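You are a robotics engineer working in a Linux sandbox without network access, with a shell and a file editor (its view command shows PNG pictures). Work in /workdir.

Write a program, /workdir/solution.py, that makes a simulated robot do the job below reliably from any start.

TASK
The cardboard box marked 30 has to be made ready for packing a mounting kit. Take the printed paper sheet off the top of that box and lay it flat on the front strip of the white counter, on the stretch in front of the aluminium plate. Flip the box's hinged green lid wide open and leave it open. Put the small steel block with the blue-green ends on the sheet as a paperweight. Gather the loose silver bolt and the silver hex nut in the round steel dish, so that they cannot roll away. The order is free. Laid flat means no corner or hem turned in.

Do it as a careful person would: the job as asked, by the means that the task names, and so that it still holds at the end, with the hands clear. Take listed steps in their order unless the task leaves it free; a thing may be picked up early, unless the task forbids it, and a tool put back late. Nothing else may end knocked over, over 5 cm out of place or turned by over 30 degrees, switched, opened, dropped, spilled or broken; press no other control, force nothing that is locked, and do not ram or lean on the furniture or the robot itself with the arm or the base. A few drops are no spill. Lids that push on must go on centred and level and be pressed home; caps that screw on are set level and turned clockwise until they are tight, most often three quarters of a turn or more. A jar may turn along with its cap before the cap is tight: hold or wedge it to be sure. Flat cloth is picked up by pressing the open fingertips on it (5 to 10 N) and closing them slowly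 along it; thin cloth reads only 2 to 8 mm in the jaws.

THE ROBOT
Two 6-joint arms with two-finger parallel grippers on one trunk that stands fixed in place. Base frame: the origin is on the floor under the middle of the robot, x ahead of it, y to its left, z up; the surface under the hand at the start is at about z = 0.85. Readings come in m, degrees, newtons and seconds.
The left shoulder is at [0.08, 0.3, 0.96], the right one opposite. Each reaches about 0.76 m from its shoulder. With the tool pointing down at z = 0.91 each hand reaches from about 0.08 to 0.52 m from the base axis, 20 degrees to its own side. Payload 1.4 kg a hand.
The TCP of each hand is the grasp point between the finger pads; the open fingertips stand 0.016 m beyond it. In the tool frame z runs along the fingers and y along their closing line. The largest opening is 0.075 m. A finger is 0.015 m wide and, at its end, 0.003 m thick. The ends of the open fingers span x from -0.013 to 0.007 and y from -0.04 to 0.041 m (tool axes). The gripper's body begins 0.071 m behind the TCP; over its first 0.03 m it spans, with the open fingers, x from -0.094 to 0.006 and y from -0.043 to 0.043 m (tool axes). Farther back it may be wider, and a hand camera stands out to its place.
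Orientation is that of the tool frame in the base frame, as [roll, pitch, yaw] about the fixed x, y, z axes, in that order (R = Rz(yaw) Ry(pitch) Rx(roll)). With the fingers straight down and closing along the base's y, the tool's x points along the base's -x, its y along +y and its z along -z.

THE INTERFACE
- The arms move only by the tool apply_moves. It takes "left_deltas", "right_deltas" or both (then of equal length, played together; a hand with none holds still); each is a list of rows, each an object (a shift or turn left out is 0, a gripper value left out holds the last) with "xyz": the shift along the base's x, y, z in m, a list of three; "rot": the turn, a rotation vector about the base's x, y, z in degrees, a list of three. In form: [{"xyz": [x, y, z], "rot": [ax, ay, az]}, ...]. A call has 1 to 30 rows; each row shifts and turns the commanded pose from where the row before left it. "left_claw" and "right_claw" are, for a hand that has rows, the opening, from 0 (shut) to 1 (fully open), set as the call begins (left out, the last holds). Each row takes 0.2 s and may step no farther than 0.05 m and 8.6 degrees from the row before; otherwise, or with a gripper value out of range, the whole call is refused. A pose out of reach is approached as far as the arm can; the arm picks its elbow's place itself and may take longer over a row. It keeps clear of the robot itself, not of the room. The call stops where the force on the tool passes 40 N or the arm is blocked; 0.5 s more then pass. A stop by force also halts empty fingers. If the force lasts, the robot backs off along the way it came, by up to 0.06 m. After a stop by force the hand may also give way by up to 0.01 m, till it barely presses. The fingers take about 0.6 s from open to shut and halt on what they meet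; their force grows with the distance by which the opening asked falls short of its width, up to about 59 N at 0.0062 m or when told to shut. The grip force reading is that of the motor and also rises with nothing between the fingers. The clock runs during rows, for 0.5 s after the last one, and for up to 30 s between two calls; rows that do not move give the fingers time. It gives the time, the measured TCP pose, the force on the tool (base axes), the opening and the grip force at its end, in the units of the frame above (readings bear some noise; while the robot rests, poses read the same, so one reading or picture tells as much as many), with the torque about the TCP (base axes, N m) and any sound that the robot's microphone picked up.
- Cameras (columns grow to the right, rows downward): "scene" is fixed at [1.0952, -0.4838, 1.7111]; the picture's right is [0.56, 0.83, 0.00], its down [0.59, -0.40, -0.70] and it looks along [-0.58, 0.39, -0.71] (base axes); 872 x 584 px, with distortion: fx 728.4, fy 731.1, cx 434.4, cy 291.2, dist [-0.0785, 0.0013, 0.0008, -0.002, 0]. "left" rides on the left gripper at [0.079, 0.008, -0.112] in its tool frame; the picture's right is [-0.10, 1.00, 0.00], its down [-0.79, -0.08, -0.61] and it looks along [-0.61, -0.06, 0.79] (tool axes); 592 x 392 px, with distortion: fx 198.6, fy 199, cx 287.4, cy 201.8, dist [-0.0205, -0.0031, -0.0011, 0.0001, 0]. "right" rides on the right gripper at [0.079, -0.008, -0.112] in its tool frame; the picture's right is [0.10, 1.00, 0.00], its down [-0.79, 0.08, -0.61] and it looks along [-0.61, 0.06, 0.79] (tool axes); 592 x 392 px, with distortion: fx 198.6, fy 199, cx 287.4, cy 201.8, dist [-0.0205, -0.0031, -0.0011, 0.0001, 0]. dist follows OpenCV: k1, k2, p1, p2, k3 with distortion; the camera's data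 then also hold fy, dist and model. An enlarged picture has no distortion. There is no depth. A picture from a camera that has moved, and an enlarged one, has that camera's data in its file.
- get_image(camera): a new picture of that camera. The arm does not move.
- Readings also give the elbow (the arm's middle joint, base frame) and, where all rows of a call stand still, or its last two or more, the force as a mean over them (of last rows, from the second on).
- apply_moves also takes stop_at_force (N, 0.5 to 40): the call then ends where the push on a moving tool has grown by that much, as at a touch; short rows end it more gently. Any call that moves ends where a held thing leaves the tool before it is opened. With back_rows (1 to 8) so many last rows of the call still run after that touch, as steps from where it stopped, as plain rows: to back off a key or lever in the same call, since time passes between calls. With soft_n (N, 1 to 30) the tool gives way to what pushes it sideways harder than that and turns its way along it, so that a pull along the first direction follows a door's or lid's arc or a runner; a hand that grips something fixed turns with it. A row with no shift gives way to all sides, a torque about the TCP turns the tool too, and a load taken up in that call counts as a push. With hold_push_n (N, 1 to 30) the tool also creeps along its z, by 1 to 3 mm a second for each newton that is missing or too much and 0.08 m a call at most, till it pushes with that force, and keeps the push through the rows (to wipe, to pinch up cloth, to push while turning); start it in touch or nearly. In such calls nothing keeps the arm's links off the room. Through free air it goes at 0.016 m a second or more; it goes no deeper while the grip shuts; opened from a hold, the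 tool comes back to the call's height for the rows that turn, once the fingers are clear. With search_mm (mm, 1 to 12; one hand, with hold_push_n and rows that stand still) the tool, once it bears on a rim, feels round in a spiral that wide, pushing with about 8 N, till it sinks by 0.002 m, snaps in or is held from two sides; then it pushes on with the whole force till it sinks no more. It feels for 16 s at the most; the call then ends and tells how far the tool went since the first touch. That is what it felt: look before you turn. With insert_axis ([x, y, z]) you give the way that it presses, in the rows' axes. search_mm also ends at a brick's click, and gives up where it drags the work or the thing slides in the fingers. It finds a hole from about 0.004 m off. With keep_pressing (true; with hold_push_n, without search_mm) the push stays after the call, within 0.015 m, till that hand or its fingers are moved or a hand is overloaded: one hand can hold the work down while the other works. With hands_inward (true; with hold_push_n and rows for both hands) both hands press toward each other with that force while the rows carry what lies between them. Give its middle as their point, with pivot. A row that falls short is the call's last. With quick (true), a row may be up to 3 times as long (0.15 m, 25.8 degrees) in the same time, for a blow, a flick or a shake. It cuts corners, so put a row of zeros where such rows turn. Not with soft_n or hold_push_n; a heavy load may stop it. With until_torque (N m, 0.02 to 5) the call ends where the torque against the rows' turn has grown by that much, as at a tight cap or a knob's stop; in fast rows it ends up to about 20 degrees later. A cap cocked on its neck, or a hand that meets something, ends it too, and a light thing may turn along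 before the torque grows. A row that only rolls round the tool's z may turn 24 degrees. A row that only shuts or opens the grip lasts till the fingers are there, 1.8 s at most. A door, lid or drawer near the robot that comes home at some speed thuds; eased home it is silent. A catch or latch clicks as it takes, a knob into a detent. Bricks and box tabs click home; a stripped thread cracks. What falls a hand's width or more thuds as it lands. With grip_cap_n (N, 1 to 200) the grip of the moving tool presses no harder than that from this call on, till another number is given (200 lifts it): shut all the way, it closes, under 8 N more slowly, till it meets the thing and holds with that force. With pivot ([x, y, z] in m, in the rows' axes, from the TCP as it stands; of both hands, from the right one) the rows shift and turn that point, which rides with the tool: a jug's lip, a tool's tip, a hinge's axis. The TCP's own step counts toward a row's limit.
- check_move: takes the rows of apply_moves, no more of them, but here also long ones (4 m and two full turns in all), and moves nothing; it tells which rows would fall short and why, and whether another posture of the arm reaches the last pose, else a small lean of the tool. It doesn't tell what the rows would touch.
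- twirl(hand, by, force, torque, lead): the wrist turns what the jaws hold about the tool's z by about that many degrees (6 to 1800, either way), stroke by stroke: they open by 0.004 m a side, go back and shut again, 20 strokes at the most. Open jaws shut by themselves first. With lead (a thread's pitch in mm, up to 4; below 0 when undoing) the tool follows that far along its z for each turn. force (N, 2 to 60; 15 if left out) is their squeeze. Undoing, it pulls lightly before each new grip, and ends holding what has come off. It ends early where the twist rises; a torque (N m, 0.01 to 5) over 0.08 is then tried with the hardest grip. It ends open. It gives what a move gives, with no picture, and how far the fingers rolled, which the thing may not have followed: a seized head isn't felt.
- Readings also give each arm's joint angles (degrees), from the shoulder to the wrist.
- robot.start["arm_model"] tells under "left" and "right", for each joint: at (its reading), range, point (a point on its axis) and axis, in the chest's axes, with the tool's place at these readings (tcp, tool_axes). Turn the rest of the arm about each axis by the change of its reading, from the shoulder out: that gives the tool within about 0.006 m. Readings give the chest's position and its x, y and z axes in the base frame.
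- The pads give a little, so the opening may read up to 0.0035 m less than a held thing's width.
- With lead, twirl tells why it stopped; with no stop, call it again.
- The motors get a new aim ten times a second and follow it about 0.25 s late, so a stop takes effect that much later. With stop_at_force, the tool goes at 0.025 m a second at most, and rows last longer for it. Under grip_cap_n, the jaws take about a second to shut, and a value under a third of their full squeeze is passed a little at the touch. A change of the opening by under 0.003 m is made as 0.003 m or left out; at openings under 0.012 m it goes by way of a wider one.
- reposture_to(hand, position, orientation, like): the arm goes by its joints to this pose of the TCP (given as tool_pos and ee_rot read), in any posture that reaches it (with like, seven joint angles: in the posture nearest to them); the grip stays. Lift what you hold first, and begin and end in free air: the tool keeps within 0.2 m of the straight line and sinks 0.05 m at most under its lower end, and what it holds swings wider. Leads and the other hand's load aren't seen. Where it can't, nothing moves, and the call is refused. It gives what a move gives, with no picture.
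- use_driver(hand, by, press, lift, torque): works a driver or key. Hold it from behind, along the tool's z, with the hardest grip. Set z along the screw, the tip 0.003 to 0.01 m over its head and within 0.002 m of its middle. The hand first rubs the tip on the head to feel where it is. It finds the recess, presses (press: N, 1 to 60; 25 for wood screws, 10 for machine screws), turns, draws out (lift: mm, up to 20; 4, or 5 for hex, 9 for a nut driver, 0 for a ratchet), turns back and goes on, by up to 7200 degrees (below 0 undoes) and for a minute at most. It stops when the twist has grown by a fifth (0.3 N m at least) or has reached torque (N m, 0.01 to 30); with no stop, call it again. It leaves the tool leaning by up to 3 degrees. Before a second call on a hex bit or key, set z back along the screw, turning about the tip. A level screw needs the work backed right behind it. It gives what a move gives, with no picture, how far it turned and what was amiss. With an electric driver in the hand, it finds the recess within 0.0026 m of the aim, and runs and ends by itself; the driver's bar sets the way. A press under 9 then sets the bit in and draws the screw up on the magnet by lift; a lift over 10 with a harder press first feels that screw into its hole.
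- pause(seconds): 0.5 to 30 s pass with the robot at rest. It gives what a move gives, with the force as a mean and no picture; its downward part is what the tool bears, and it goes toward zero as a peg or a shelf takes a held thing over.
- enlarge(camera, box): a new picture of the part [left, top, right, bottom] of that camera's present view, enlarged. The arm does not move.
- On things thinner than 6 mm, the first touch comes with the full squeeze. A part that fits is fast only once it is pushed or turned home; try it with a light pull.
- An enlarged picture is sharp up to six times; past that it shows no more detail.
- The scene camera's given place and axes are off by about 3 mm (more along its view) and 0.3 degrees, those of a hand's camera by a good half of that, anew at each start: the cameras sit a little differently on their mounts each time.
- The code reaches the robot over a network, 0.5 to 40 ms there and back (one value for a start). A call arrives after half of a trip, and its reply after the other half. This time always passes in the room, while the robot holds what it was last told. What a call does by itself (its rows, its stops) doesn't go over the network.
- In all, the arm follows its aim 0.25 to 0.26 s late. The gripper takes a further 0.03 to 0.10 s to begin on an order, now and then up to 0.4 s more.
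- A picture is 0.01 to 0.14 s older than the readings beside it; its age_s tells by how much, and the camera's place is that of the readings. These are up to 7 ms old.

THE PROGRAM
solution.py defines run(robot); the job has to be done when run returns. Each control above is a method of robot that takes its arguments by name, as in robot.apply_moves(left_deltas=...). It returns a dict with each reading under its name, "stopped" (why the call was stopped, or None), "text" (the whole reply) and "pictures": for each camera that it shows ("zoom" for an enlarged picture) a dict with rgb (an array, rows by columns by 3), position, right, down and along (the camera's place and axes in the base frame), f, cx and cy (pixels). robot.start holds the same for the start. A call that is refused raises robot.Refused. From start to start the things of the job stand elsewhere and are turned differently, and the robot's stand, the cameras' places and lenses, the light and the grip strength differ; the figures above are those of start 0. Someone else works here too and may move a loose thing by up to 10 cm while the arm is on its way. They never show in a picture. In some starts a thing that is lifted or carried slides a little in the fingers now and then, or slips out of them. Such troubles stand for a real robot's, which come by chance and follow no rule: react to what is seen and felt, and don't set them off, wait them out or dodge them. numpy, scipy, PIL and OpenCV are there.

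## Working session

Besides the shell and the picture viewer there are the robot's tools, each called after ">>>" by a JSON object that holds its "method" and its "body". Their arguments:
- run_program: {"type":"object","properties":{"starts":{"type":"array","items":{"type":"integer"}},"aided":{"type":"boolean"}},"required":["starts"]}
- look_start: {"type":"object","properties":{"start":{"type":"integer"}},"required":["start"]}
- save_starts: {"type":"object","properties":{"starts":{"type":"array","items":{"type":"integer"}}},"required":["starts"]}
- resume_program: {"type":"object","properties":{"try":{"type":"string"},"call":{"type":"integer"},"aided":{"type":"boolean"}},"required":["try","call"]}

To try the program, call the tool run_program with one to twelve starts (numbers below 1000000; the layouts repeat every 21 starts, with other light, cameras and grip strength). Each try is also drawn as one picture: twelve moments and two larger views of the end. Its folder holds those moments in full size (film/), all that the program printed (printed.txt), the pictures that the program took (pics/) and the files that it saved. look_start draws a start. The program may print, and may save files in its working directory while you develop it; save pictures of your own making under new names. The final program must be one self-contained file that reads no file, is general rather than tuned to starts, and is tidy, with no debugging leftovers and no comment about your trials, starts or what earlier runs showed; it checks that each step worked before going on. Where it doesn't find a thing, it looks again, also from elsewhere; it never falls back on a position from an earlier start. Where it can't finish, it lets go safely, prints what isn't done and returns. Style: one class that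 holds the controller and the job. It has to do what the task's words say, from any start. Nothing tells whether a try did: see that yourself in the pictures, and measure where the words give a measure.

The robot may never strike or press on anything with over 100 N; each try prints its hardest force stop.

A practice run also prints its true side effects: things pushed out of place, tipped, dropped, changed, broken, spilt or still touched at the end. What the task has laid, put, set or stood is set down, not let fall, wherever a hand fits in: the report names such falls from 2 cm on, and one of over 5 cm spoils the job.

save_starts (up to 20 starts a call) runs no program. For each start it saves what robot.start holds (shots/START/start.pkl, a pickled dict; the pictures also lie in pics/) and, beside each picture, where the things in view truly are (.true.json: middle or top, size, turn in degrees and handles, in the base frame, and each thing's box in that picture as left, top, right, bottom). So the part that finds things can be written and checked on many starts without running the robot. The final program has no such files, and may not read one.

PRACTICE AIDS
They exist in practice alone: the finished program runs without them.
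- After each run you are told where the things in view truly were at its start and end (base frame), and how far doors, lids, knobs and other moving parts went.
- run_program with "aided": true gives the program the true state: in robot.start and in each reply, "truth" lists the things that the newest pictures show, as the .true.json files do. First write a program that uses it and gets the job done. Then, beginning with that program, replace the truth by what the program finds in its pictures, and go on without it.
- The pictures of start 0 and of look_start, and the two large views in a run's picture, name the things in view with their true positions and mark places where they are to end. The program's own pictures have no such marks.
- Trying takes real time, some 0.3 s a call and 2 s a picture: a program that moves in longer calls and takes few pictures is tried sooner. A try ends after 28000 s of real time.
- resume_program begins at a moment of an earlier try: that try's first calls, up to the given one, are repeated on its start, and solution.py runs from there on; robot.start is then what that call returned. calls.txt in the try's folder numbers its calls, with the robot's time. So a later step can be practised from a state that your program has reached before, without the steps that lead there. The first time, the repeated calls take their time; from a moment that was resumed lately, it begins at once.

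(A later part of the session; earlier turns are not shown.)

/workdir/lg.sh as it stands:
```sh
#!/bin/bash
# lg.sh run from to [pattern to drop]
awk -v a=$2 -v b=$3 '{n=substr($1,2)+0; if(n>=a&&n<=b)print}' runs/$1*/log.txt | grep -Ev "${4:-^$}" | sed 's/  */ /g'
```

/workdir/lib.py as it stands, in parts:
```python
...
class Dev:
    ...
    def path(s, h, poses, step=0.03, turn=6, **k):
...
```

>>> {"method": "run_program", "body": {"starts": [142,143,144,145], "aided": true}}

```text
start 142: the program ran to its end; ended at 642 s after 486 calls; force stops 0; side effects: none; picture: runs/066_start142/film.png
truly, at the start (base frame, m): printed paper sheet middle [0.695, 0.095, 0.918], its own corners [[0.641, 0.178, 0.918], [0.642, 0.013, 0.92], [0.749, 0.013, 0.918], [0.748, 0.178, 0.919]], 100% lying open; counter front strip top [0.455, 0.12, 0.85], turned -90.0 degrees; white cardboard box lid middle [0.691, 0.095, 0.916], turned to -0.0 degrees (shut 0.0, open 165.0); small sample block middle [0.404, 0.205, 0.859], turned 131.0 degrees; bolt middle [0.572, -0.017, 0.859], turned -56.0 degrees; parts dish top [0.458, -0.279, 0.864], turned 105.0 degrees; nut middle [0.462, 0.057, 0.854], turned 0.0 degrees; steel parts dish middle [0.458, -0.279, 0.871], turned 105.0 degrees; dark laptop down key middle [0.72, 0.306, 0.868], slid to -0.0 (shut 0.0, open 0.002); dark laptop up key middle [0.72, 0.324, 0.868], slid to -0.0 (shut 0.0, open 0.002); dark laptop right key middle [0.721, 0.288, 0.868], slid to -0.0 (shut 0.0, open 0.002); dark laptop left key middle [0.719, 0.342, 0.868], slid to -0.0 (shut 0.0, open 0.002); dark laptop ctrl key middle [0.718, 0.36, 0.868], slid to -0.0 (shut 0.0, open 0.002); dark laptop alt key middle [0.718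, 0.377, 0.868], slid to -0.0 (shut 0.0, open 0.002); dark laptop shift key middle [0.738, 0.322, 0.868], slid to -0.0 (shut 0.0, open 0.002); dark laptop end key middle [0.74, 0.289, 0.868], slid to -0.0 (shut 0.0, open 0.002)
truly, at the end (base frame, m): printed paper sheet middle [0.563, 0.011, 0.85], its own corners [[0.523, 0.101, 0.85], [0.497, -0.062, 0.852], [0.603, -0.079, 0.85], [0.628, 0.084, 0.851]], 100% lying open; counter front strip top [0.455, 0.12, 0.85], turned -90.0 degrees; white cardboard box lid middle [0.82, 0.097, 0.935], turned to 165.0 degrees (shut 0.0, open 165.0); small sample block middle [0.485, 0.057, 0.859], turned 122.0 degrees; bolt middle [0.48, -0.279, 0.873], turned -80.0 degrees; parts dish top [0.458, -0.279, 0.864], turned 106.0 degrees; nut middle [0.442, -0.282, 0.868], turned -38.0 degrees; large guide block middle [0.707, 0.094, 0.876], turned -86.0 degrees; white cardboard box middle [0.707, 0.094, 0.886], turned -88.0 degrees; steel parts dish middle [0.458, -0.279, 0.871], turned 106.0 degrees; dark laptop right key middle [0.721, 0.288, 0.868], slid to -0.0 (shut 0.0, open 0.002); dark laptop down key middle [0.72, 0.306, 0.868], slid to -0.0 (shut 0.0, open 0.002); dark laptop end key middle [0.74, 0.289, 0.868], slid to -0.0 (shut 0.0, open 0.002); dark laptop up key middle [0.72, 0.324, 0.868], slid to -0.0 (shut 0.0, open 0.002); suction tool middle [0.72, -0.142, 1.026], turned 87.0 degrees; dark laptop pgdn key middle [0.758, 0.289, 0.868], slid to -0.0 (shut 0.0, open 0.002)
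truly, parts that move: white cardboard box lid turns from 0 (shut) to 165 (open) degrees: -0 at the start, -0 to 165 on the way, 165 at the end; dark laptop down key slides from 0 (shut) to 2 (open) mm: -0 at the start, -0 to -0 on the way, -0 at the end; dark laptop up key slides from 0 (shut) to 2 (open) mm: -0 at the start, -0 to -0 on the way, -0 at the end; dark laptop right key slides from 0 (shut) to 2 (open) mm: -0 at the start, -0 to -0 on the way, -0 at the end; dark laptop left key slides from 0 (shut) to 2 (open) mm: -0 at the start, -0 to -0 on the way, -0 at the end; dark laptop ctrl key slides from 0 (shut) to 2 (open) mm: -0 at the start, -0 to -0 on the way, -0 at the end; dark laptop alt key slides from 0 (shut) to 2 (open) mm: -0 at the start, -0 to -0 on the way, -0 at the end; dark laptop shift key slides from 0 (shut) to 2 (open) mm: -0 at the start, -0 to -0 on the way, -0 at the end
#212 Starting a step afresh: the block is not where it was.
first tilt 1 width 0.046
5 2 [0.4792, 0.0702, 0.8741] 0.0464 58.9 [488 59 860] 123.0 3 > [488 58 861] 123.0 3 > [483 57 860] 132.0 0
13 2 [0.4822, 0.0673, 0.8732] 0.046 16.3 [488 55 860] 122.0 1 > [491 52 860] 122.0 0 > [481 70 860] 120.0 0
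28 0 [0.487, 0.069, 0.8726] 0.0456 58.9 [494 63 865] 123.0 21 > [494 63 865] 123.0 21 > [497 63 860] 125.0 0
51 2 [0.4726, 0.0736, 0.8742] 0.046 11.2 [480 65 860] 123.0 1 > [485 61 860] 123.0 1 > [485 62 859] 123.0 0
cycles {0: [35, 1], 2: [33, 3]} lost 2 real 890
dev abort

start 143: the simulator could not run this start; take another

start 144: the program ran to its end; ended at 572 s after 449 calls; force stops 0; side effects: sample small tipped; picture: runs/066_start144/film.png
truly, at the start (base frame, m): printed paper sheet middle [0.695, 0.095, 0.918], its own corners [[0.641, 0.178, 0.918], [0.642, 0.013, 0.92], [0.749, 0.013, 0.918], [0.748, 0.178, 0.919]], 100% lying open; counter front strip top [0.455, 0.12, 0.85], turned -90.0 degrees; white cardboard box lid middle [0.691, 0.095, 0.916], turned to -0.0 degrees (shut 0.0, open 165.0); small sample block middle [0.404, 0.212, 0.859], turned -23.0 degrees; bolt middle [0.576, -0.224, 0.859], turned -163.0 degrees; parts dish top [0.425, -0.202, 0.864], turned 119.0 degrees; nut middle [0.511, -0.035, 0.854], turned -155.0 degrees; steel parts dish middle [0.425, -0.202, 0.871], turned 119.0 degrees; dark laptop down key middle [0.72, 0.306, 0.868], slid to -0.0 (shut 0.0, open 0.002); dark laptop up key middle [0.72, 0.324, 0.868], slid to -0.0 (shut 0.0, open 0.002); dark laptop right key middle [0.721, 0.288, 0.868], slid to -0.0 (shut 0.0, open 0.002); dark laptop left key middle [0.719, 0.342, 0.868], slid to -0.0 (shut 0.0, open 0.002); dark laptop ctrl key middle [0.718, 0.36, 0.868], slid to -0.0 (shut 0.0, open 0.002); dark laptop alt key middle [0.718, 0.377, 0.868], slid to -0.0 (shut 0.0, open 0.002); dark laptop shift key middle [0.738, 0.322, 0.868], slid to -0.0 (shut 0.0, open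 0.002); dark laptop end key middle [0.74, 0.289, 0.868], slid to -0.0 (shut 0.0, open 0.002)
truly, at the end (base frame, m): printed paper sheet middle [0.487, 0.077, 0.85], its own corners [[0.424, 0.152, 0.85], [0.445, -0.011, 0.852], [0.551, 0.003, 0.85], [0.53, 0.166, 0.851]], 100% lying open; counter front strip top [0.455, 0.12, 0.85], turned -90.0 degrees; white cardboard box lid middle [0.821, 0.098, 0.935], turned to 165.0 degrees (shut 0.0, open 165.0); small sample block middle [0.474, 0.056, 0.868], turned -36.0 degrees; bolt middle [0.413, -0.191, 0.873], turned -155.0 degrees; parts dish top [0.425, -0.202, 0.864], turned 119.0 degrees; nut middle [0.437, -0.216, 0.868], turned 151.0 degrees; large guide block middle [0.709, 0.094, 0.876], turned -86.0 degrees; white cardboard box middle [0.709, 0.094, 0.886], turned -88.0 degrees; steel parts dish middle [0.425, -0.202, 0.871], turned 119.0 degrees; dark laptop right key middle [0.721, 0.288, 0.868], slid to -0.0 (shut 0.0, open 0.002); dark laptop down key middle [0.72, 0.306, 0.868], slid to -0.0 (shut 0.0, open 0.002); dark laptop end key middle [0.74, 0.289, 0.868], slid to -0.0 (shut 0.0, open 0.002); suction tool middle [0.72, -0.142, 1.026], turned 87.0 degrees; dark laptop up key middle [0.72, 0.324, 0.868], slid to -0.0 (shut 0.0, open 0.002); dark laptop pgdn key middle [0.758, 0.289, 0.868], slid to -0.0 (shut 0.0, open 0.002)
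truly, parts that move: white cardboard box lid turns from 0 (shut) to 165 (open) degrees: -0 at the start, -0 to 165 on the way, 165 at the end; dark laptop down key slides from 0 (shut) to 2 (open) mm: -0 at the start, -0 to -0 on the way, -0 at the end; dark laptop up key slides from 0 (shut) to 2 (open) mm: -0 at the start, -0 to -0 on the way, -0 at the end; dark laptop right key slides from 0 (shut) to 2 (open) mm: -0 at the start, -0 to -0 on the way, -0 at the end; dark laptop left key slides from 0 (shut) to 2 (open) mm: -0 at the start, -0 to -0 on the way, -0 at the end; dark laptop ctrl key slides from 0 (shut) to 2 (open) mm: -0 at the start, -0 to -0 on the way, -0 at the end; dark laptop alt key slides from 0 (shut) to 2 (open) mm: -0 at the start, -0 to -0 on the way, -0 at the end; dark laptop shift key slides from 0 (shut) to 2 (open) mm: -0 at the start, -0 to -0 on the way, -0 at the end
first tilt 1 width 0.0462
1 2 [0.4724, 0.0597, 0.8772] 0.0462 7.9 [475 63 860] -37.0 2 > [476 62 860] -37.0 1 > [470 58 860] -34.0 0
3 2 [0.473, 0.0601, 0.8729] 0.0462 6.7 [475 60 860] -36.0 3 > [476 59 860] -36.0 1 > [479 64 860] -38.0 0
18 0 [0.4693, 0.0568, 0.8795] 0.046 51.0 [473 58 860] -36.0 2 > [473 58 860] -36.0 2 > [469 71 862] -39.0 8
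22 0 [0.4668, 0.0589, 0.8756] 0.0462 50.9 [472 57 860] -36.0 2 > [472 57 860] -36.0 2 > [471 65 860] -32.0 180
23 2 [0.4731, 0.0554, 0.873] 0.046 51.3 [473 61 860] -36.0 179 > [475 59 860] -36.0 179 > [476 67 860] -47.0 180
25 2 [0.4711, 0.0552, 0.8718] 0.046 8.4 [469 59 861] -37.0 177 > [469 59 860] -37.0 178 > [433 64 860] 50.0 0
28 0 [0.4424, 0.0589, 0.8718] 0.0498 50.9 [443 62 860] 55.0 3 > [443 62 860] 55.0 3 > [430 74 861] 70.0 2
29 2 [0.4438, 0.0609, 0.8708] 0.0498 7.2 [441 65 860] 55.0 2 > [441 65 860] 55.0 1 > [445 69 860] 54.0 0
39 2 [0.4738, 0.0553, 0.8781] 0.0493 8.0 [475 56 860] 54.0 1 > [475 56 860] 54.0 0 > [480 55 860] 47.0 0
42 0 [0.47, 0.0592, 0.8769] 0.0495 51.3 [473 58 860] 54.0 1 > [473 58 860] 54.0 1 > [475 57 860] 63.0 180
44 0 [0.4717, 0.0603, 0.8792] 0.049 50.1 [476 62 860] 54.0 179 > [476 62 860] 54.0 179 > [464 64 860] -120.0 0
48 0 [0.4677, 0.0623, 0.8717] 0.0495 50.8 [467 64 861] -126.0 3 > [467 64 861] -126.0 3 > [460 67 860] -82.0 180
69 2 [0.4767, 0.0554, 0.8811] 0.046 8.7 [476 57 860] -37.0 1 > [476 57 860] -37.0 0 > [474 56 868] -36.0 55
cycles {0: [34, 6], 2: [33, 7]} lost 3 real 976
dev abort

start 145: the program ran to its end; ended at 367 s after 312 calls; force stops 0; side effects: sample small tipped; picture: runs/066_start145/film.png
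truly, at the start (base frame, m): printed paper sheet middle [0.645, 0.045, 0.918], its own corners [[0.591, 0.128, 0.918], [0.592, -0.037, 0.92], [0.699, -0.037, 0.918], [0.698, 0.128, 0.919]], 100% lying open; counter front strip top [0.405, 0.07, 0.85], turned -90.0 degrees; white cardboard box lid middle [0.641, 0.045, 0.916], turned to -0.0 degrees (shut 0.0, open 165.0); small sample block middle [0.419, 0.254, 0.859], turned 62.0 degrees; bolt middle [0.492, -0.275, 0.859], turned -32.0 degrees; parts dish top [0.453, -0.151, 0.864], turned 96.0 degrees; nut middle [0.448, -0.031, 0.854], turned 44.0 degrees; steel parts dish middle [0.453, -0.151, 0.871], turned 96.0 degrees; grey laptop network plug middle [0.595, -0.527, 0.862], turned 1.0 degrees; suction tool middle [0.67, -0.192, 1.026], turned 87.0 degrees; grey laptop ctrl key middle [0.622, -0.562, 0.873], slid to -0.0 (shut 0.0, open 0.002); grey laptop fn key middle [0.622, -0.582, 0.873], slid to -0.0 (shut 0.0, open 0.002); dark laptop ctrl key middle [0.668, 0.31, 0.868], slid to -0.0 (shut 0.0, open 0.002); dark laptop alt key middle [0.668, 0.327, 0.868], slid to -0.0 (shut 0.0, open 0.002); dark laptop left key middle [0.669, 0.292, 0.868], slid to -0.0 (shut 0.0, open 0.002); grey laptop shift key middle [0.64, -0.571, 0.873], slid to -0.0 (shut 0.0, open 0.002)
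truly, at the end (base frame, m): printed paper sheet middle [0.439, 0.008, 0.85], its own corners [[0.373, 0.081, 0.85], [0.399, -0.081, 0.852], [0.505, -0.065, 0.85], [0.479, 0.098, 0.851]], 100% lying open; counter front strip top [0.405, 0.07, 0.85], turned -90.0 degrees; white cardboard box lid middle [0.768, 0.045, 0.935], turned to 165.0 degrees (shut 0.0, open 165.0); small sample block middle [0.463, -0.037, 0.86], turned 36.0 degrees; bolt middle [0.454, -0.133, 0.873], turned -26.0 degrees; parts dish top [0.453, -0.151, 0.864], turned 96.0 degrees; nut middle [0.444, -0.163, 0.868], turned 71.0 degrees; steel parts dish middle [0.453, -0.151, 0.871], turned 96.0 degrees; grey laptop network plug middle [0.595, -0.527, 0.862], turned 1.0 degrees; demo flyer middle [0.385, -0.73, 0.85], its own corners [[0.3, -0.827, 0.85], [0.448, -0.842, 0.85], [0.47, -0.633, 0.85], [0.322, -0.618, 0.85]], 100% lying open; suction tool middle [0.67, -0.192, 1.026], turned 87.0 degrees; grey laptop ctrl key middle [0.622, -0.562, 0.873], slid to -0.0 (shut 0.0, open 0.002); dark laptop space key middle [0.665, 0.388, 0.868], slid to -0.0 (shut 0.0, open 0.002); dark laptop alt key middle [0.668, 0.327, 0.868], slid to -0.0 (shut 0.0, open 0.002); dark laptop ctrl key middle [0.668, 0.31, 0.868], slid to -0.0 (shut 0.0, open 0.002); grey laptop fn key middle [0.622, -0.582, 0.873], slid to -0.0 (shut 0.0, open 0.002)
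truly, parts that move: white cardboard box lid turns from 0 (shut) to 165 (open) degrees: -0 at the start, -0 to 165 on the way, 165 at the end; grey laptop ctrl key slides from 0 (shut) to 2 (open) mm: -0 at the start, -0 to -0 on the way, -0 at the end; grey laptop fn key slides from 0 (shut) to 2 (open) mm: -0 at the start, -0 to -0 on the way, -0 at the end; dark laptop ctrl key slides from 0 (shut) to 2 (open) mm: -0 at the start, -0 to -0 on the way, -0 at the end; dark laptop alt key slides from 0 (shut) to 2 (open) mm: -0 at the start, -0 to -0 on the way, -0 at the end; dark laptop left key slides from 0 (shut) to 2 (open) mm: -0 at the start, -0 to -0 on the way, -0 at the end; grey laptop shift key slides from 0 (shut) to 2 (open) mm: -0 at the start, -0 to -0 on the way, -0 at the end; grey laptop caps key slides from 0 (shut) to 2 (open) mm: -0 at the start, -0 to -0 on the way, -0 at the end
#19 Starting a step afresh: the bolt is not where it was.
first tilt 5 width 0.0461
0 0 [0.4264, 0.0149, 0.8751] 0.0461 57.4 [425 15 861] 32.0 4 > [425 15 861] 32.0 4 > [419 18 860] 23.0 180
#270 Starting a step afresh: row 1 steps farther than a row can; nothing moved.
#311 The job is done.
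```

```bash
cd /workdir; for n in 144 142; do echo == $n; grep grasp runs/066_start$n/log.txt | tail -1; sed 's/[][,]//g; s/\.0 / /g' runs/066_start$n/cyc.txt | awk '{printf "%s %s z%.1f w%.1f g%s ", $1,$2,$5*1000-850,$6*1000,$7; $1=$2=$3=$4=$5=$6=$7=""; print}' | sed 's/  */ /g' | head -48; done
```

```text
== 144
#184 grasp block left [398 211 867] tilt 15 lean 0 yaw 156 cost 18
0 0 z25.2 w46.2 g50.9 472 61 860 -37 1 > 472 61 860 -37 1 > 472 61 860 -37 0
1 2 z27.2 w46.2 g7.9 475 63 860 -37 2 > 476 62 860 -37 1 > 470 58 860 -34 0 KICK
2 0 z22.1 w46.5 g50.6 472 60 860 -36 1 > 472 60 860 -36 1 > 472 60 860 -36 0
3 2 z22.9 w46.2 g6.7 475 60 860 -36 3 > 476 59 860 -36 1 > 479 64 860 -38 0 KICK
4 0 z26.5 w46.2 g51 475 64 860 -37 0 > 475 64 860 -37 0 > 475 64 860 -37 0
5 2 z28.1 w46.2 g8.4 473 62 860 -37 2 > 475 61 860 -37 0 > 474 61 860 -37 0
6 0 z26.4 w46.2 g50.8 476 57 860 -37 1 > 476 57 860 -37 1 > 476 57 860 -37 0
7 2 z25.6 w46.2 g7.7 474 58 860 -36 0 > 474 58 860 -36 0 > 474 58 860 -36 0
8 0 z26.8 w46.2 g51.2 475 61 860 -36 2 > 475 61 860 -36 2 > 475 59 860 -28 0
9 2 z28.1 w46.0 g10.1 473 57 860 -36 3 > 475 56 860 -36 0 > 475 56 860 -36 0
10 0 z25.8 w46.2 g51 476 58 860 -36 1 > 476 58 860 -36 1 > 477 57 860 -36 0
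11 2 z27.1 w46.2 g8.1 476 58 860 -36 0 > 477 58 860 -36 0 > 476 58 860 -37 0
12 0 z27.2 w46.2 g50.8 471 58 860 -37 3 > 471 58 860 -37 3 > 471 58 860 -37 0
13 2 z25.8 w46.2 g7.4 475 57 860 -37 1 > 475 56 860 -37 0 > 474 57 860 -32 0
14 0 z25.6 w46.5 g50.6 477 63 860 -33 2 > 477 63 860 -33 2 > 475 64 860 -34 0
15 2 z27.1 w46.2 g7.2 478 60 860 -34 1 > 479 59 860 -36 0 > 479 59 860 -37 0
16 0 z26.8 w46.2 g51 471 57 860 -37 2 > 471 57 860 -37 2 > 471 56 860 -37 0
17 2 z27.7 w46.2 g8.1 477 62 860 -36 3 > 478 61 860 -36 0 > 478 61 860 -36 0
18 0 z29.5 w46.0 g51 473 58 860 -36 2 > 473 58 860 -36 2 > 469 71 862 -39 8 KICK
19 2 z21.5 w46.5 g7.1 471 64 860 -38 2 > 472 64 860 -37 0 > 472 64 860 -37 0
20 0 z23.6 w46.2 g50.8 474 62 861 -37 3 > 474 62 861 -37 3 > 474 62 860 -36 0
21 2 z24.1 w46.2 g7.9 475 61 860 -37 2 > 475 61 860 -36 0 > 475 60 860 -36 0
22 0 z25.6 w46.2 g50.9 472 57 860 -36 2 > 472 57 860 -36 2 > 471 65 860 -32 180 KICK
23 2 z23.0 w46.0 g51.3 473 61 860 -36 179 > 475 59 860 -36 179 > 476 67 860 -47 180 KICK
24 0 z21.6 w46.2 g50.7 463 68 860 -38 179 > 463 68 860 -38 179 > 463 68 860 -38 180
25 2 z21.8 w46.0 g8.4 469 59 861 -37 177 > 469 59 860 -37 178 > 433 64 860 50 0 KICK
26 lost z-850.0 w65.0 g0.86 ) 62 0)
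27 2 z22.9 w49.5 g6.9 436 56 860 54 2 > 437 56 860 53 0 > 437 56 860 53 0
28 0 z21.8 w49.8 g50.9 443 62 860 55 3 > 443 62 860 55 3 > 430 74 861 70 2 KICK
29 2 z20.8 w49.8 g7.2 441 65 860 55 2 > 441 65 860 55 1 > 445 69 860 54 0 KICK
30 0 z23.6 w49.5 g50.8 448 65 861 53 5 > 448 65 861 53 5 > 448 65 860 54 0
31 2 z24.3 w49.5 g7.5 456 56 860 54 2 > 458 55 860 53 0 > 458 55 860 53 0
32 0 z22.3 w49.5 g50.8 465 61 860 54 1 > 465 61 860 54 1 > 464 61 860 52 0
33 2 z28.8 w49.0 g7.8 474 61 860 54 1 > 473 61 861 54 1 > 472 62 860 54 0
34 0 z23.6 w49.5 g50.9 472 62 860 54 0 > 472 62 860 54 0 > 472 62 860 54 0
35 2 z23.5 w49.5 g7.1 471 59 860 53 2 > 472 59 860 53 0 > 473 59 860 53 0
36 0 z24.6 w49.5 g51.4 475 62 860 53 2 > 475 62 860 53 2 > 475 62 860 53 0
37 2 z27.7 w49.5 g7.2 472 58 860 53 2 > 474 57 860 53 0 > 474 57 860 54 0
38 0 z25.4 w49.5 g50.8 476 61 860 54 2 > 476 61 860 54 2 > 476 61 860 54 0
39 2 z28.1 w49.3 g8 475 56 860 54 1 > 475 56 860 54 0 > 480 55 860 47 0 KICK
40 0 z27.0 w49.5 g50.8 470 59 860 51 0 > 470 59 860 51 0 > 470 59 860 51 0
41 2 z24.4 w49.5 g7.1 475 57 860 54 1 > 476 57 860 54 0 > 475 56 860 54 0
42 0 z26.9 w49.5 g51.3 473 58 860 54 1 > 473 58 860 54 1 > 475 57 860 63 180 KICK
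43 2 z29.3 w49.3 g50.9 480 55 860 56 179 > 480 55 860 56 179 > 480 54 860 55 180
44 0 z29.2 w49.0 g50.1 476 62 860 54 179 > 476 62 860 54 179 > 464 64 860 -120 0 KICK
45 2 z21.7 w49.8 g6.3 471 61 860 -124 1 > 471 61 860 -126 0 > 471 61 860 -126 0
46 0 z20.9 w49.5 g50.7 470 62 860 -127 0 > 470 62 860 -127 0 > 470 62 860 -127 0
47 2 z22.3 w49.5 g8 474 61 860 -127 1 > 475 60 860 -127 2 > 472 57 860 -125 0
== 142
#221 grasp block left [452 234 867] tilt 20 lean 0 yaw 140 cost 22
0 0 z23.0 w46.0 g59.1 483 61 860 122 0 > 483 61 860 122 0 > 483 61 860 122 0
1 2 z22.8 w46.4 g58.8 487 60 860 123 3 > 488 59 860 123 3 > 488 60 860 123 0
2 0 z22.3 w46.4 g59.1 488 57 860 123 1 > 488 57 860 123 1 > 488 57 860 123 0
3 2 z22.5 w46.4 g59.2 486 53 861 123 3 > 487 52 861 123 4 > 485 52 860 127 0
4 0 z21.5 w46.4 g58.9 488 53 860 125 0 > 488 53 860 125 0 > 488 53 860 125 0
5 2 z24.1 w46.4 g58.9 488 59 860 123 3 > 488 58 861 123 3 > 483 57 860 132 0 KICK
6 0 z23.8 w46.7 g58.9 490 54 860 127 1 > 490 54 860 127 1 > 490 54 860 127 0
7 2 z22.7 w46.7 g8.6 491 51 860 126 2 > 492 50 860 125 0 > 491 50 860 124 0
8 0 z23.2 w46.4 g59.4 487 55 860 124 1 > 487 55 860 124 1 > 487 55 860 124 0
9 2 z22.5 w46.4 g59 485 53 861 124 3 > 487 50 861 124 5 > 487 50 860 122 0
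10 0 z21.6 w46.0 g58.8 489 52 860 122 1 > 489 52 860 122 1 > 489 52 860 122 0
11 2 z23.2 w46.4 g59 489 54 860 121 0 > 489 54 859 122 0 > 488 55 860 122 0
12 0 z22.4 w46.0 g59.4 487 55 860 122 3 > 487 55 860 122 3 > 487 55 860 122 0
13 2 z23.2 w46.0 g16.3 488 55 860 122 1 > 491 52 860 122 0 > 481 70 860 120 0 KICK
14 0 z19.6 w46.7 g58 482 69 860 125 2 > 482 69 860 125 2 > 481 69 860 125 0
15 2 z18.0 w46.4 g9.8 484 65 860 124 0 > 485 64 860 124 0 > 485 64 860 124 0
16 0 z18.7 w46.4 g59.1 480 61 860 124 2 > 480 61 860 124 2 > 483 63 860 122 0
17 2 z19.5 w46.4 g58.2 487 64 860 123 4 > 487 63 860 123 4 > 487 63 860 124 0
18 0 z18.9 w46.4 g57.8 483 59 860 123 2 > 483 59 860 123 2 > 483 58 860 123 0
19 2 z19.8 w46.4 g58.8 484 59 861 123 3 > 485 58 860 123 2 > 485 59 860 123 0
20 0 z22.2 w46.4 g59.2 481 59 861 123 3 > 481 59 861 123 3 > 481 59 860 123 0
21 2 z23.1 w46.0 g11 492 54 860 122 1 > 493 53 860 122 0 > 493 53 860 122 0
22 0 z23.1 w46.0 g59.3 486 55 860 123 2 > 486 55 860 123 2 > 486 55 860 123 0
23 2 z23.8 w46.4 g58.9 491 58 860 124 3 > 490 58 860 124 3 > 490 59 860 123 0
24 0 z23.7 w46.4 g59.7 487 58 860 123 1 > 487 58 860 123 1 > 487 58 860 123 0
25 2 z21.9 w46.4 g58.9 485 54 861 122 3 > 485 54 861 122 3 > 486 55 860 122 0
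26 0 z23.4 w46.0 g59 488 57 860 123 1 > 488 57 860 123 1 > 488 57 860 123 0
27 2 z22.4 w46.4 g58.4 480 58 860 122 1 > 479 59 860 122 2 > 477 59 859 122 0
28 0 z22.6 w45.6 g58.9 494 63 865 123 21 > 494 63 865 123 21 > 497 63 860 125 0 KICK
29 2 z23.6 w46.4 g7.5 489 56 860 124 2 > 491 55 860 122 0 > 491 55 860 122 0
30 0 z23.5 w46.0 g59.1 489 59 860 123 2 > 489 59 860 123 2 > 489 59 860 123 0
31 2 z22.1 w46.0 g11.5 486 53 860 122 2 > 488 51 860 122 0 > 488 51 860 122 0
32 0 z23.0 w46.0 g58.4 487 53 860 122 0 > 487 53 860 122 0 > 487 52 860 122 0
33 lost z-850.0 w54.0 g0.86 ) 117 0)
34 0 z25.7 w46.0 g57.4 480 61 860 122 2 > 480 61 860 122 2 > 480 61 859 122 0
35 2 z22.0 w46.0 g11.4 490 61 860 122 1 > 490 61 860 122 1 > 490 61 860 122 0
36 0 z22.4 w46.4 g59.4 487 62 860 123 3 > 487 62 860 123 3 > 487 63 860 122 0
37 2 z20.3 w46.4 g58.5 483 57 861 122 3 > 483 57 861 122 4 > 486 56 859 119 0
38 0 z26.6 w46.4 g58.9 487 59 860 121 2 > 487 59 860 121 2 > 487 59 859 121 0
39 2 z25.6 w46.4 g59.2 486 53 860 121 1 > 486 53 860 121 1 > 486 54 859 120 0
40 0 z25.4 w46.0 g58.8 484 55 860 122 0 > 484 55 860 122 0 > 484 55 859 122 0
41 2 z24.0 w46.0 g16.9 481 61 860 122 1 > 485 59 859 122 0 > 485 59 859 122 0
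42 0 z23.0 w46.0 g59 485 61 860 122 1 > 485 61 860 122 1 > 485 61 859 122 0
43 2 z22.6 w46.0 g9.2 486 62 860 122 1 > 486 62 859 122 1 > 486 62 859 122 0
44 0 z24.6 w46.0 g59.1 486 63 860 123 2 > 486 63 860 123 2 > 487 63 859 123 0
45 2 z24.3 w46.0 g9.2 486 61 860 123 1 > 486 61 859 123 0 > 486 61 859 123 0
46 0 z25.8 w46.0 g58.3 486 60 860 123 1 > 486 60 860 123 1 > 486 60 859 123 0
47 2 z26.2 w46.0 g9.5 483 62 860 122 1 > 486 60 860 123 1 > 486 60 859 123 0
```

```bash
cd /workdir; tail -4 runs/066_start144/log.txt | cut -c1-150; grep -n "relax" runs/066_start144/log.txt | tail -1; grep -c . runs/066_start144/calls.txt
cat > cyc2.py <<'EOF'
import numpy as np,time
def mm(v): return ' '.join(f'{x*1000:.0f}' for x in np.ravel(v))
class C:
    def __init__(s,robot,H='left',seed=1):
        s.robot=robot; s.H=H; s.r=robot.start; s.rng=np.random.default_rng(seed); s.T=None; s.note()
        s.home=s.blk()[0]; s.off=s.home-s.pos(); s.rot=np.zeros(3); s.w=s.op(); s.f=open('cyc.txt','w'); s.yaw0=s.blk()[1]; s.dz=0; s.t0=time.time()
    def note(s):
        for t in s.r.get('truth',[]):
            if 'sample' in t['name']: s.T=t
            if 'printed' in t['name']: s.S=t
    def blk(s): return np.array(s.T['centre']),s.T['yaw'],s.T['tilt']
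    def pos(s): return np.array(s.r[s.H+'_tool_pos'])
    def op(s): return s.r[s.H+'_opening']
    def go(s,rows,claw,**k):
        rows=[{'xyz':list(map(float,x[0])),'rot':list(map(float,x[1]))} if isinstance(x,tuple) else {'xyz':[0.,0.,float(x)]} for x in rows]
        s.r=s.robot.apply_moves(**{s.H+'_deltas':rows,s.H+'_claw':float(np.clip(claw/0.075,0,1))},**k); s.note(); return s.r
    def recover(s):
        s.go([0,0,0.02,0.02],0.075)
        for k in range(2):
            e=(s.blk()[0]-s.off-s.pos())*[1,1,0]; dy=(s.blk()[1]-s.yaw0+45)%90-45; n=int(max(np.linalg.norm(e)/0.02,abs(dy)/7))+1
            s.go([(e/n,[0,0,dy/n])]*n,0.075); s.yaw0+=dy
        e=s.home[2]-s.off[2]-s.pos()[2]
        s.go([e/2-0.003]*2+[0,0.005],0.075)
    def centre(s,up=0):
        e=(s.blk()[0]-s.off-s.pos())*[1,1,0]
        if np.linalg.norm(e)>0.012 or abs((s.blk()[1]-s.yaw0+45)%90-45)>12 or 5<s.blk()[2]<175: return s.recover()
        if up or np.linalg.norm(e)>0.003: s.go([(np.clip(e,-0.008,0.008)+[0,0,up],[0,0,0])],s.op())
    def lift(s,tail,claw=0,**k):
        new=s.rng.uniform(-1,1,3)*[2,2,0.5]; d=(new-s.rot)/2; s.rot=new
        back=np.clip((np.array(s.S['centre'])-s.blk()[0])*[1,1,0],-0.008,0.008)/2
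        s.go([0,0,0]+[([back[0],back[1],0.014],d)]*2+tail,claw,**k)
    def run(s,variants,N,limit=2400):
        out={v.__name__:'' for v in variants}
        for i in range(N):
            v=variants[i%len(variants)]; up=v(s,'hold'); a=s.blk(); wa=s.op(); pa=s.pos()
            if wa<0.042 or s.r['stopped']:
                out[v.__name__]+='L'; print(i,'lost',wa,s.r['stopped'],file=s.f,flush=True); s.recover(); continue
            v(s,'open'); b=s.blk()
            d=1000*np.linalg.norm((b[0]-a[0])[:2]); dy=abs((b[1]-a[1]+45)%90-45)
            c='F' if abs(b[2]-a[2])>25 else 'K' if d>7 or dy>12 else 'k' if d>2.9 or dy>4.5 else '.'
            out[v.__name__]+=c
            print(i,v.__name__,mm(pa),'%.1f'%(1000*wa),mm(a[0]),a[1],a[2],'>',mm(b[0]),b[1],b[2],c,file=s.f,flush=True)
            s.centre(up or 0)
            if time.time()-s.t0>limit: break
        for k,v in out.items(): print(f'{k:10s}',v)
        print('real %.0f'%(time.time()-s.t0))
DOWN=[-0.018,-0.018,0,0.008]
def quick(s,p):
    if p=='hold': s.lift(DOWN)
    else: s.go([0],s.op()+0.016)
def wait(s,p):
    if p=='hold': s.lift(DOWN+[0]*18)
    else: s.go([0],s.op()+0.016)
def nolift(s,p):
    if p=='hold': s.go([0]*5,0)
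    else: s.go([0],s.op()+0.016)
def air(s,p):
    if p=='hold': s.lift([-0.004]); return -0.024
    else: s.go([0],s.op()+0.016)
def stepped(s,p):
    if p=='hold': s.lift(DOWN)
    else:
        w=s.op()
        for d in (-0.0025,0.0006,0.016): s.go([0],w+d)
EOF
cat > solution.py <<'EOF'
import sys; sys.path.insert(0,'/workdir')
from cyc2 import *
def run(robot): C(robot).run([quick,wait,nolift,air,stepped],125)
EOF
```

```text
#208   touch l aim [475 66 870] at 470.6 62.6 874.2 rot [-0.2  0.4  0.8] op 46.2 F [ 1 -2  3]
#209   touch l aim [475 66 866] at 471.9 61.7 874.0 rot [-0.5  0.2  0.8] op 46.2 F [ 3 -3  2]
#210   touch l aim [475 66 862] at 474.2 59.7 874.3 rot [-0.9 -0.5  0.7] op 46.2 F [ 8 -4  5]
#211   relax l aim [474 60 874] at 471.5 58.2 874.4 rot [-0.5  0.3  0.4] op 46.2 F [-6  4  0]
220:#211   relax l aim [474 60 874] at 471.5 58.2 874.4 rot [-0.5  0.3  0.4] op 46.2 F [-6  4  0]
449
```

>>> {"method": "resume_program", "body": {"try": "066_start144", "call": 211, "aided": true}}

```text
start 144: the program ran to its end; ended at 966 s after 451 calls; force stops 1, the hardest at 40 N; side effects: none; picture: runs/067_start144/film.png
truly, at the start (base frame, m): printed paper sheet middle [0.695, 0.095, 0.918], its own corners [[0.641, 0.178, 0.918], [0.642, 0.013, 0.92], [0.749, 0.013, 0.918], [0.748, 0.178, 0.919]], 100% lying open; counter front strip top [0.455, 0.12, 0.85], turned -90.0 degrees; white cardboard box lid middle [0.691, 0.095, 0.916], turned to -0.0 degrees (shut 0.0, open 165.0); small sample block middle [0.404, 0.212, 0.859], turned -23.0 degrees; bolt middle [0.576, -0.224, 0.859], turned -163.0 degrees; parts dish top [0.425, -0.202, 0.864], turned 119.0 degrees; nut middle [0.511, -0.035, 0.854], turned -155.0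 degrees; steel parts dish middle [0.425, -0.202, 0.871], turned 119.0 degrees; dark laptop down key middle [0.72, 0.306, 0.868], slid to -0.0 (shut 0.0, open 0.002); dark laptop up key middle [0.72, 0.324, 0.868], slid to -0.0 (shut 0.0, open 0.002); dark laptop right key middle [0.721, 0.288, 0.868], slid to -0.0 (shut 0.0, open 0.002); dark laptop left key middle [0.719, 0.342, 0.868], slid to -0.0 (shut 0.0, open 0.002); dark laptop ctrl key middle [0.718, 0.36, 0.868], slid to -0.0 (shut 0.0, open 0.002); dark laptop alt key middle [0.718, 0.377, 0.868], slid to -0.0 (shut 0.0, open 0.002); dark laptop shift key middle [0.738, 0.322, 0.868], slid to -0.0 (shut 0.0, open 0.002); dark laptop end key middle [0.74, 0.289, 0.868], slid to -0.0 (shut 0.0, open 0.002)
truly, at the end (base frame, m): printed paper sheet middle [0.482, 0.106, 0.85], its own corners [[0.462, 0.202, 0.85], [0.402, 0.048, 0.852], [0.502, 0.009, 0.85], [0.562, 0.163, 0.851]], 100% lying open; counter front strip top [0.455, 0.12, 0.85], turned -90.0 degrees; white cardboard box lid middle [0.821, 0.098, 0.935], turned to 165.0 degrees (shut 0.0, open 165.0); small sample block middle [0.535, -0.078, 0.859], turned -2.0 degrees; bolt middle [0.413, -0.191, 0.873], turned -155.0 degrees; parts dish top [0.425, -0.202, 0.864], turned 119.0 degrees; nut middle [0.437, -0.216, 0.868], turned 151.0 degrees; steel parts dish middle [0.425, -0.202, 0.871], turned 119.0 degrees; white cardboard box middle [0.709, 0.094, 0.886], turned -88.0 degrees; large guide block middle [0.709, 0.094, 0.876], turned -86.0 degrees; suction tool middle [0.72, -0.142, 1.026], turned 87.0 degrees; brass round connector middle [0.849, 0.005, 0.863], turned 1.0 degrees; touch probe tool middle [0.795, -0.148, 1.032], turned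 87.0 degrees; silver round connector middle [0.868, 0.004, 0.863], turned -5.0 degrees; dark laptop right key middle [0.721, 0.288, 0.868], slid to -0.0 (shut 0.0, open 0.002); dark laptop end key middle [0.74, 0.289, 0.868], slid to -0.0 (shut 0.0, open 0.002)
truly, parts that move: white cardboard box lid turns from 0 (shut) to 165 (open) degrees: -0 at the start, -0 to 165 on the way, 165 at the end; dark laptop down key slides from 0 (shut) to 2 (open) mm: -0 at the start, -0 to -0 on the way, -0 at the end; dark laptop up key slides from 0 (shut) to 2 (open) mm: -0 at the start, -0 to -0 on the way, -0 at the end; dark laptop right key slides from 0 (shut) to 2 (open) mm: -0 at the start, -0 to -0 on the way, -0 at the end; dark laptop left key slides from 0 (shut) to 2 (open) mm: -0 at the start, -0 to -0 on the way, -0 at the end; dark laptop ctrl key slides from 0 (shut) to 2 (open) mm: -0 at the start, -0 to -0 on the way, -0 at the end; dark laptop alt key slides from 0 (shut) to 2 (open) mm: -0 at the start, -0 to -0 on the way, -0 at the end; dark laptop shift key slides from 0 (shut) to 2 (open) mm: -0 at the start, -0 to -0 on the way, -0 at the end
quick      ....F.....LF.FF.k.kK.FkLL
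wait       .K...Lk..kkL.FL.KFF..k.LL
nolift     ......kk..............FLL
air        .......k....k...K.FK.F.LL
stepped    ....k....F..........k.KLL
real 1553
```

```bash
cd /workdir; cat runs/067_start144/cyc.txt | cut -c1-90
```

```text
0 quick 473 59 875 46.2 473 60 860 -37.0 1 > 473 60 860 -37.0 0 .
1 wait 471 62 876 46.2 473 65 860 -37.0 3 > 472 66 860 -37.0 0 .
2 nolift 471 62 874 46.2 472 66 860 -37.0 0 > 472 66 860 -37.0 0 .
3 air 470 62 896 46.2 471 66 881 -37.0 1 > 470 66 860 -37.0 0 .
4 stepped 469 62 873 46.2 470 63 860 -37.0 3 > 470 63 860 -37.0 0 .
5 quick 468 65 873 46.5 468 66 860 -37.0 1 > 468 67 860 -37.0 0 .
6 wait 473 68 874 46.2 474 71 860 -36.0 2 > 479 79 865 -34.0 21 K
7 nolift 482 78 879 46.2 480 81 860 -34.0 0 > 480 81 860 -34.0 0 .
8 air 468 73 890 46.2 471 75 876 -34.0 1 > 470 75 860 -34.0 0 .
9 stepped 473 62 879 46.2 470 68 860 -33.0 1 > 469 68 860 -33.0 0 .
10 quick 471 60 874 46.2 471 64 860 -34.0 2 > 471 63 860 -34.0 0 .
11 wait 472 62 875 46.2 472 64 860 -34.0 3 > 472 64 860 -34.0 0 .
12 nolift 472 62 875 46.2 472 64 860 -34.0 0 > 472 64 860 -34.0 0 .
13 air 473 64 898 46.2 472 66 883 -35.0 1 > 472 66 860 -35.0 0 .
14 stepped 476 62 881 46.0 473 67 860 -34.0 1 > 472 67 860 -34.0 0 .
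15 quick 470 62 872 46.2 472 62 860 -34.0 2 > 472 62 860 -34.0 0 .
16 wait 470 61 872 46.2 472 62 860 -34.0 0 > 472 62 860 -34.0 0 .
17 nolift 471 61 873 46.2 472 62 860 -34.0 0 > 472 62 860 -34.0 0 .
18 air 472 65 892 46.2 474 68 879 -34.0 2 > 475 70 860 -34.0 0 .
19 stepped 476 60 875 46.2 474 65 860 -34.0 0 > 472 66 860 -34.0 0 .
20 quick 474 57 875 46.2 473 60 860 -35.0 1 > 475 65 868 -25.0 46 F
21 wait 475 61 877 46.2 476 65 861 -7.0 3 > 476 64 860 -6.0 0 .
22 nolift 474 61 878 46.2 476 64 860 -7.0 0 > 476 65 860 -7.0 0 .
23 air 469 61 893 46.2 470 63 875 -7.0 1 > 470 63 860 -7.0 0 .
24 stepped 472 59 881 46.0 470 62 861 -7.0 3 > 466 64 859 -7.0 0 k
25 quick 471 59 877 46.2 473 61 861 -7.0 4 > 475 62 860 -6.0 0 .
26 lost 0.0 stopped in row 9 (left hand): the held thing left the tool; the commanded pose
27 nolift 477 56 876 46.2 475 59 860 -8.0 0 > 475 59 860 -8.0 0 .
28 air 466 60 887 46.2 466 62 875 -8.0 1 > 466 62 860 -8.0 0 .
29 stepped 471 60 871 46.2 470 65 860 -9.0 2 > 469 65 860 -8.0 0 .
30 quick 474 54 871 46.2 472 59 860 -9.0 0 > 472 59 860 -9.0 0 .
31 wait 473 53 872 46.5 471 55 860 -9.0 3 > 471 59 860 -9.0 0 k
32 nolift 469 55 872 46.5 469 56 860 -7.0 2 > 469 60 860 -7.0 0 k
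33 air 468 65 897 46.5 466 67 885 -9.0 3 > 466 69 860 -9.0 0 .
34 stepped 475 62 876 46.2 474 64 860 -9.0 2 > 476 64 860 -9.0 0 .
35 quick 472 64 877 46.2 474 68 861 -8.0 3 > 474 68 860 -9.0 0 .
36 wait 474 60 875 46.2 470 63 860 -9.0 2 > 470 63 860 -10.0 0 .
37 nolift 469 60 872 46.5 470 64 860 -9.0 0 > 470 67 860 -9.0 0 k
38 air 464 69 887 46.5 465 72 879 -8.0 6 > 464 68 860 -7.0 0 k
39 stepped 475 56 879 46.0 470 58 860 -9.0 3 > 471 59 860 -9.0 0 .
40 quick 469 61 873 46.2 470 62 860 -8.0 0 > 469 63 860 -9.0 0 .
41 wait 471 63 874 46.2 475 66 860 -8.0 2 > 475 66 860 -8.0 0 .
42 nolift 472 63 874 46.2 475 66 860 -8.0 0 > 475 66 860 -8.0 0 .
43 air 468 65 894 46.2 471 68 880 -8.0 2 > 471 68 860 -8.0 0 .
44 stepped 476 57 879 46.0 474 59 860 -9.0 2 > 475 60 860 -9.0 0 .
45 quick 476 59 879 46.2 477 62 860 -9.0 2 > 477 62 860 -9.0 0 .
46 wait 471 60 878 46.2 472 60 861 -9.0 5 > 471 60 860 -14.0 0 k
47 nolift 470 57 876 46.5 474 61 860 -10.0 1 > 473 61 860 -9.0 0 .
48 air 468 61 895 46.5 472 65 878 -9.0 2 > 472 67 860 -9.0 0 .
49 stepped 480 56 879 46.2 476 58 860 -9.0 1 > 474 56 868 -10.0 55 F
50 lost 0.0182 None
51 wait 474 41 874 46.2 476 42 860 -10.0 2 > 474 42 860 -5.0 0 k
52 nolift 472 41 871 46.5 476 43 860 -9.0 0 > 476 43 860 -10.0 0 .
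53 air 472 49 886 46.2 473 50 873 -10.0 1 > 473 50 860 -10.0 0 .
54 stepped 482 51 874 46.2 478 54 860 -11.0 0 > 476 55 860 -10.0 0 .
55 quick 479 53 872 46.2 477 57 860 -10.0 2 > 472 61 868 -12.0 55 F
56 lost 0.0182 None
57 nolift 476 35 871 46.2 477 37 860 -14.0 0 > 477 37 860 -14.0 0 .
58 air 469 43 880 46.2 470 45 868 -15.0 2 > 468 46 860 -16.0 0 .
59 stepped 471 42 871 46.2 468 45 860 -15.0 1 > 468 45 860 -16.0 0 .
60 quick 471 48 872 46.2 468 50 860 -14.0 2 > 468 50 860 -14.0 0 .
61 wait 474 40 873 46.2 475 44 860 -15.0 1 > 475 44 860 -14.0 0 .
62 nolift 472 41 872 46.2 475 44 860 -14.0 0 > 475 44 860 -14.0 0 .
63 air 464 44 882 46.2 466 48 870 -14.0 3 > 463 50 860 -15.0 0 k
64 stepped 471 38 872 46.2 468 41 860 -14.0 1 > 466 43 860 -15.0 0 .
65 quick 472 43 872 46.2 469 46 860 -15.0 2 > 474 48 862 -12.0 175 F
66 wait 469 51 871 42.0 461 59 867 -14.0 33 > 460 60 860 -13.0 0 F
67 nolift 457 58 877 46.2 460 61 860 -13.0 0 > 460 60 860 -13.0 0 .
68 air 462 55 906 46.2 464 56 888 -13.0 1 > 464 57 860 -13.0 0 .
69 stepped 475 51 886 45.7 473 52 860 -13.0 1 > 474 50 860 -15.0 0 .
70 quick 468 54 882 46.0 470 55 860 -13.0 1 > 440 68 899 164.0 123 F
71 lost 0.0 stopped in row 8 (left hand): the held thing left the tool; the commanded pose
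72 nolift 422 39 876 49.5 425 42 860 95.0 0 > 425 42 860 95.0 0 .
73 air 427 48 893 49.5 427 50 876 95.0 1 > 426 51 860 95.0 0 .
74 stepped 437 48 875 49.5 435 51 860 94.0 1 > 435 51 860 94.0 0 .
75 quick 441 50 874 49.5 441 53 860 94.0 2 > 440 53 860 95.0 0 .
76 wait 448 52 874 49.5 448 54 860 95.0 2 > 448 54 860 95.0 0 .
77 nolift 446 54 873 49.5 447 56 860 95.0 1 > 447 56 860 95.0 0 .
78 air 452 52 897 49.5 452 54 883 95.0 1 > 450 55 860 95.0 0 .
79 stepped 460 49 879 49.0 457 51 860 96.0 2 > 456 51 860 95.0 0 .
80 quick 458 52 872 49.5 459 54 860 95.0 1 > 458 60 860 93.0 0 k
81 wait 465 52 872 49.8 466 56 862 95.0 4 > 471 62 860 102.0 0 K
82 nolift 469 56 873 49.8 470 58 861 96.0 1 > 470 58 860 96.0 0 .
83 air 468 55 886 49.5 468 57 872 96.0 1 > 464 50 860 102.0 0 K
84 stepped 472 49 873 49.5 467 50 861 95.0 4 > 467 50 860 95.0 0 .
85 quick 470 48 872 49.8 468 52 860 96.0 1 > 468 52 860 96.0 0 .
86 wait 469 46 872 49.5 467 47 860 95.0 2 > 465 61 876 -86.0 122 F
87 nolift 457 32 877 49.5 460 36 862 87.0 3 > 460 35 860 87.0 0 .
88 air 463 38 900 49.5 464 39 882 87.0 1 > 464 40 860 88.0 0 .
89 stepped 475 41 884 49.0 472 43 860 88.0 3 > 473 44 860 87.0 0 .
90 quick 472 54 883 49.0 473 54 860 88.0 2 > 473 52 860 79.0 0 k
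91 wait 476 53 882 49.0 481 56 860 89.0 1 > 485 55 868 93.0 54 F
92 nolift 482 52 876 49.8 486 56 868 93.0 54 > 486 55 868 93.0 53 .
93 air 474 60 881 49.5 473 61 873 92.0 57 > 459 51 860 90.0 0 F
94 stepped 467 51 883 49.0 467 53 860 89.0 2 > 466 54 860 89.0 0 .
95 quick 465 59 883 49.0 466 60 860 90.0 3 > 480 55 860 79.0 0 K
96 wait 477 55 874 49.5 477 58 860 78.0 1 > 477 58 860 78.0 0 .
97 nolift 474 58 874 49.5 477 60 860 79.0 0 > 477 60 860 79.0 0 .
98 air 459 67 882 49.5 461 70 868 79.0 5 > 459 72 860 93.0 0 K
99 stepped 465 62 879 49.3 468 65 860 93.0 0 > 466 66 860 93.0 0 .
100 quick 466 60 881 49.0 469 61 861 92.0 3 > 468 61 860 92.0 0 .
101 wait 471 64 881 49.0 474 66 860 93.0 0 > 474 66 860 93.0 0 .
102 nolift 473 63 884 49.0 474 65 860 93.0 0 > 474 65 860 93.0 0 .
103 air 469 67 893 49.0 469 68 868 93.0 2 > 467 70 860 95.0 0 .
104 stepped 474 64 875 49.5 470 65 860 93.0 2 > 464 68 860 90.0 0 k
105 quick 471 62 877 49.5 469 65 862 91.0 1 > 466 69 860 -90.0 180 F
106 wait 472 61 875 49.5 473 65 861 -88.0 176 > 476 62 860 -88.0 180 k
107 nolift 473 59 880 49.3 476 62 860 -88.0 180 > 476 62 860 -88.0 180 .
108 air 466 62 892 49.0 464 64 872 -88.0 177 > 493 53 860 -105.0 0 F
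109 stepped 487 57 872 49.8 485 61 860 -106.0 1 > 485 61 860 -106.0 0 .
110 quick 473 51 871 49.5 472 55 860 -105.0 0 > 474 61 860 -105.0 0 k
111 wait 480 52 872 49.5 478 55 860 -105.0 2 > 478 55 860 -106.0 0 .
112 nolift 476 54 871 49.8 476 56 860 -105.0 2 > 463 52 860 91.0 180 F
113 air 464 56 889 49.3 465 57 869 91.0 178 > 466 57 860 93.0 180 .
114 stepped 471 55 876 49.8 471 59 861 93.0 177 > 483 59 860 94.0 180 K
115 lost 0.0 None
116 lost 0.0 None
117 lost 0.0 None
118 lost 0.0 None
119 lost 0.0 None
120 lost 0.0 None
121 lost 0.0 None
122 lost 0.0 None
123 lost 0.0 None
124 lost 0.0 None
```

```bash
cd /workdir; ./lg.sh 066_start144 184 204 | cut -c1-120 | tail -12
python3 - <<'EOF'
s=open('cyc2.py').read()
s=s.replace("np.array(s.S['centre'])-s.blk()[0]","s.home-s.blk()[0]")
open('cyc2.py','w').write(s)
EOF
cat > solution.py <<'EOF'
import sys; sys.path.insert(0,'/workdir')
from cyc2 import *
def run(robot):
    c=C(robot); c.go([-0.005,0],0); c.run([quick,quick,nolift],72)
EOF
```

```text
#193 touch l aim [403 208 855] at 401.6 205.5 866.8 rot [-0.7 -0.1 0.1] op 74.5 F [2 1 8]
#194 glimpse left block 0.03 0.74 [404 207 850] 160 | true ('[404 212 859]', -23.0)
#195 pick l aim [403 208 855] at 401.4 204.2 866.6 rot [-0.8 -0.2 0.3] op 56.8 F [0 0 9]
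#196 pick l aim [401 204 872] at 398.0 203.6 867.7 rot [0. 0.7 0.2] op 56.5 F [-1 1 -2]
#197 pick l aim [404 205 875] at 400.7 203.8 872.1 rot [0. 0.6 0.3] op 56.5 F [-3 1 -1]
#198 pick l aim [405 205 875] at 400.7 203.8 872.1 rot [0. 0.6 0.3] op 56.5 F [-2 1 -1]
#199 grip l aim [405 205 875] at 400.4 204.1 872.4 rot [0.2 0.7 0.4] op 46.2 F [-1 0 0]
#200 pick l aim [405 205 915] at 398.7 205.1 905.4 rot [0.5 2. 0.3] op 46.2 F [ 0 0 -3]
#201 travel l aim [467 65 902] at 460.3 65.9 899.8 rot [-0. 0.9 0.6] op 46.2 F [-6 3 -3]
#202 set_down l aim [467 65 892] at 462.5 64.2 894.2 rot [-0.2 0.5 0.5] op 46.2 F [1 1 1]
#203 set_down l aim [471 66 888] at 462.6 65.4 888.1 rot [0.2 1.1 0.6] op 46.2 F [-4 2 -1]
#204 set_down l aim [475 66 886] at 466.9 64.2 884.7 rot [0.1 1. 0.8] op 46.2 F [-6 3 -2]
```

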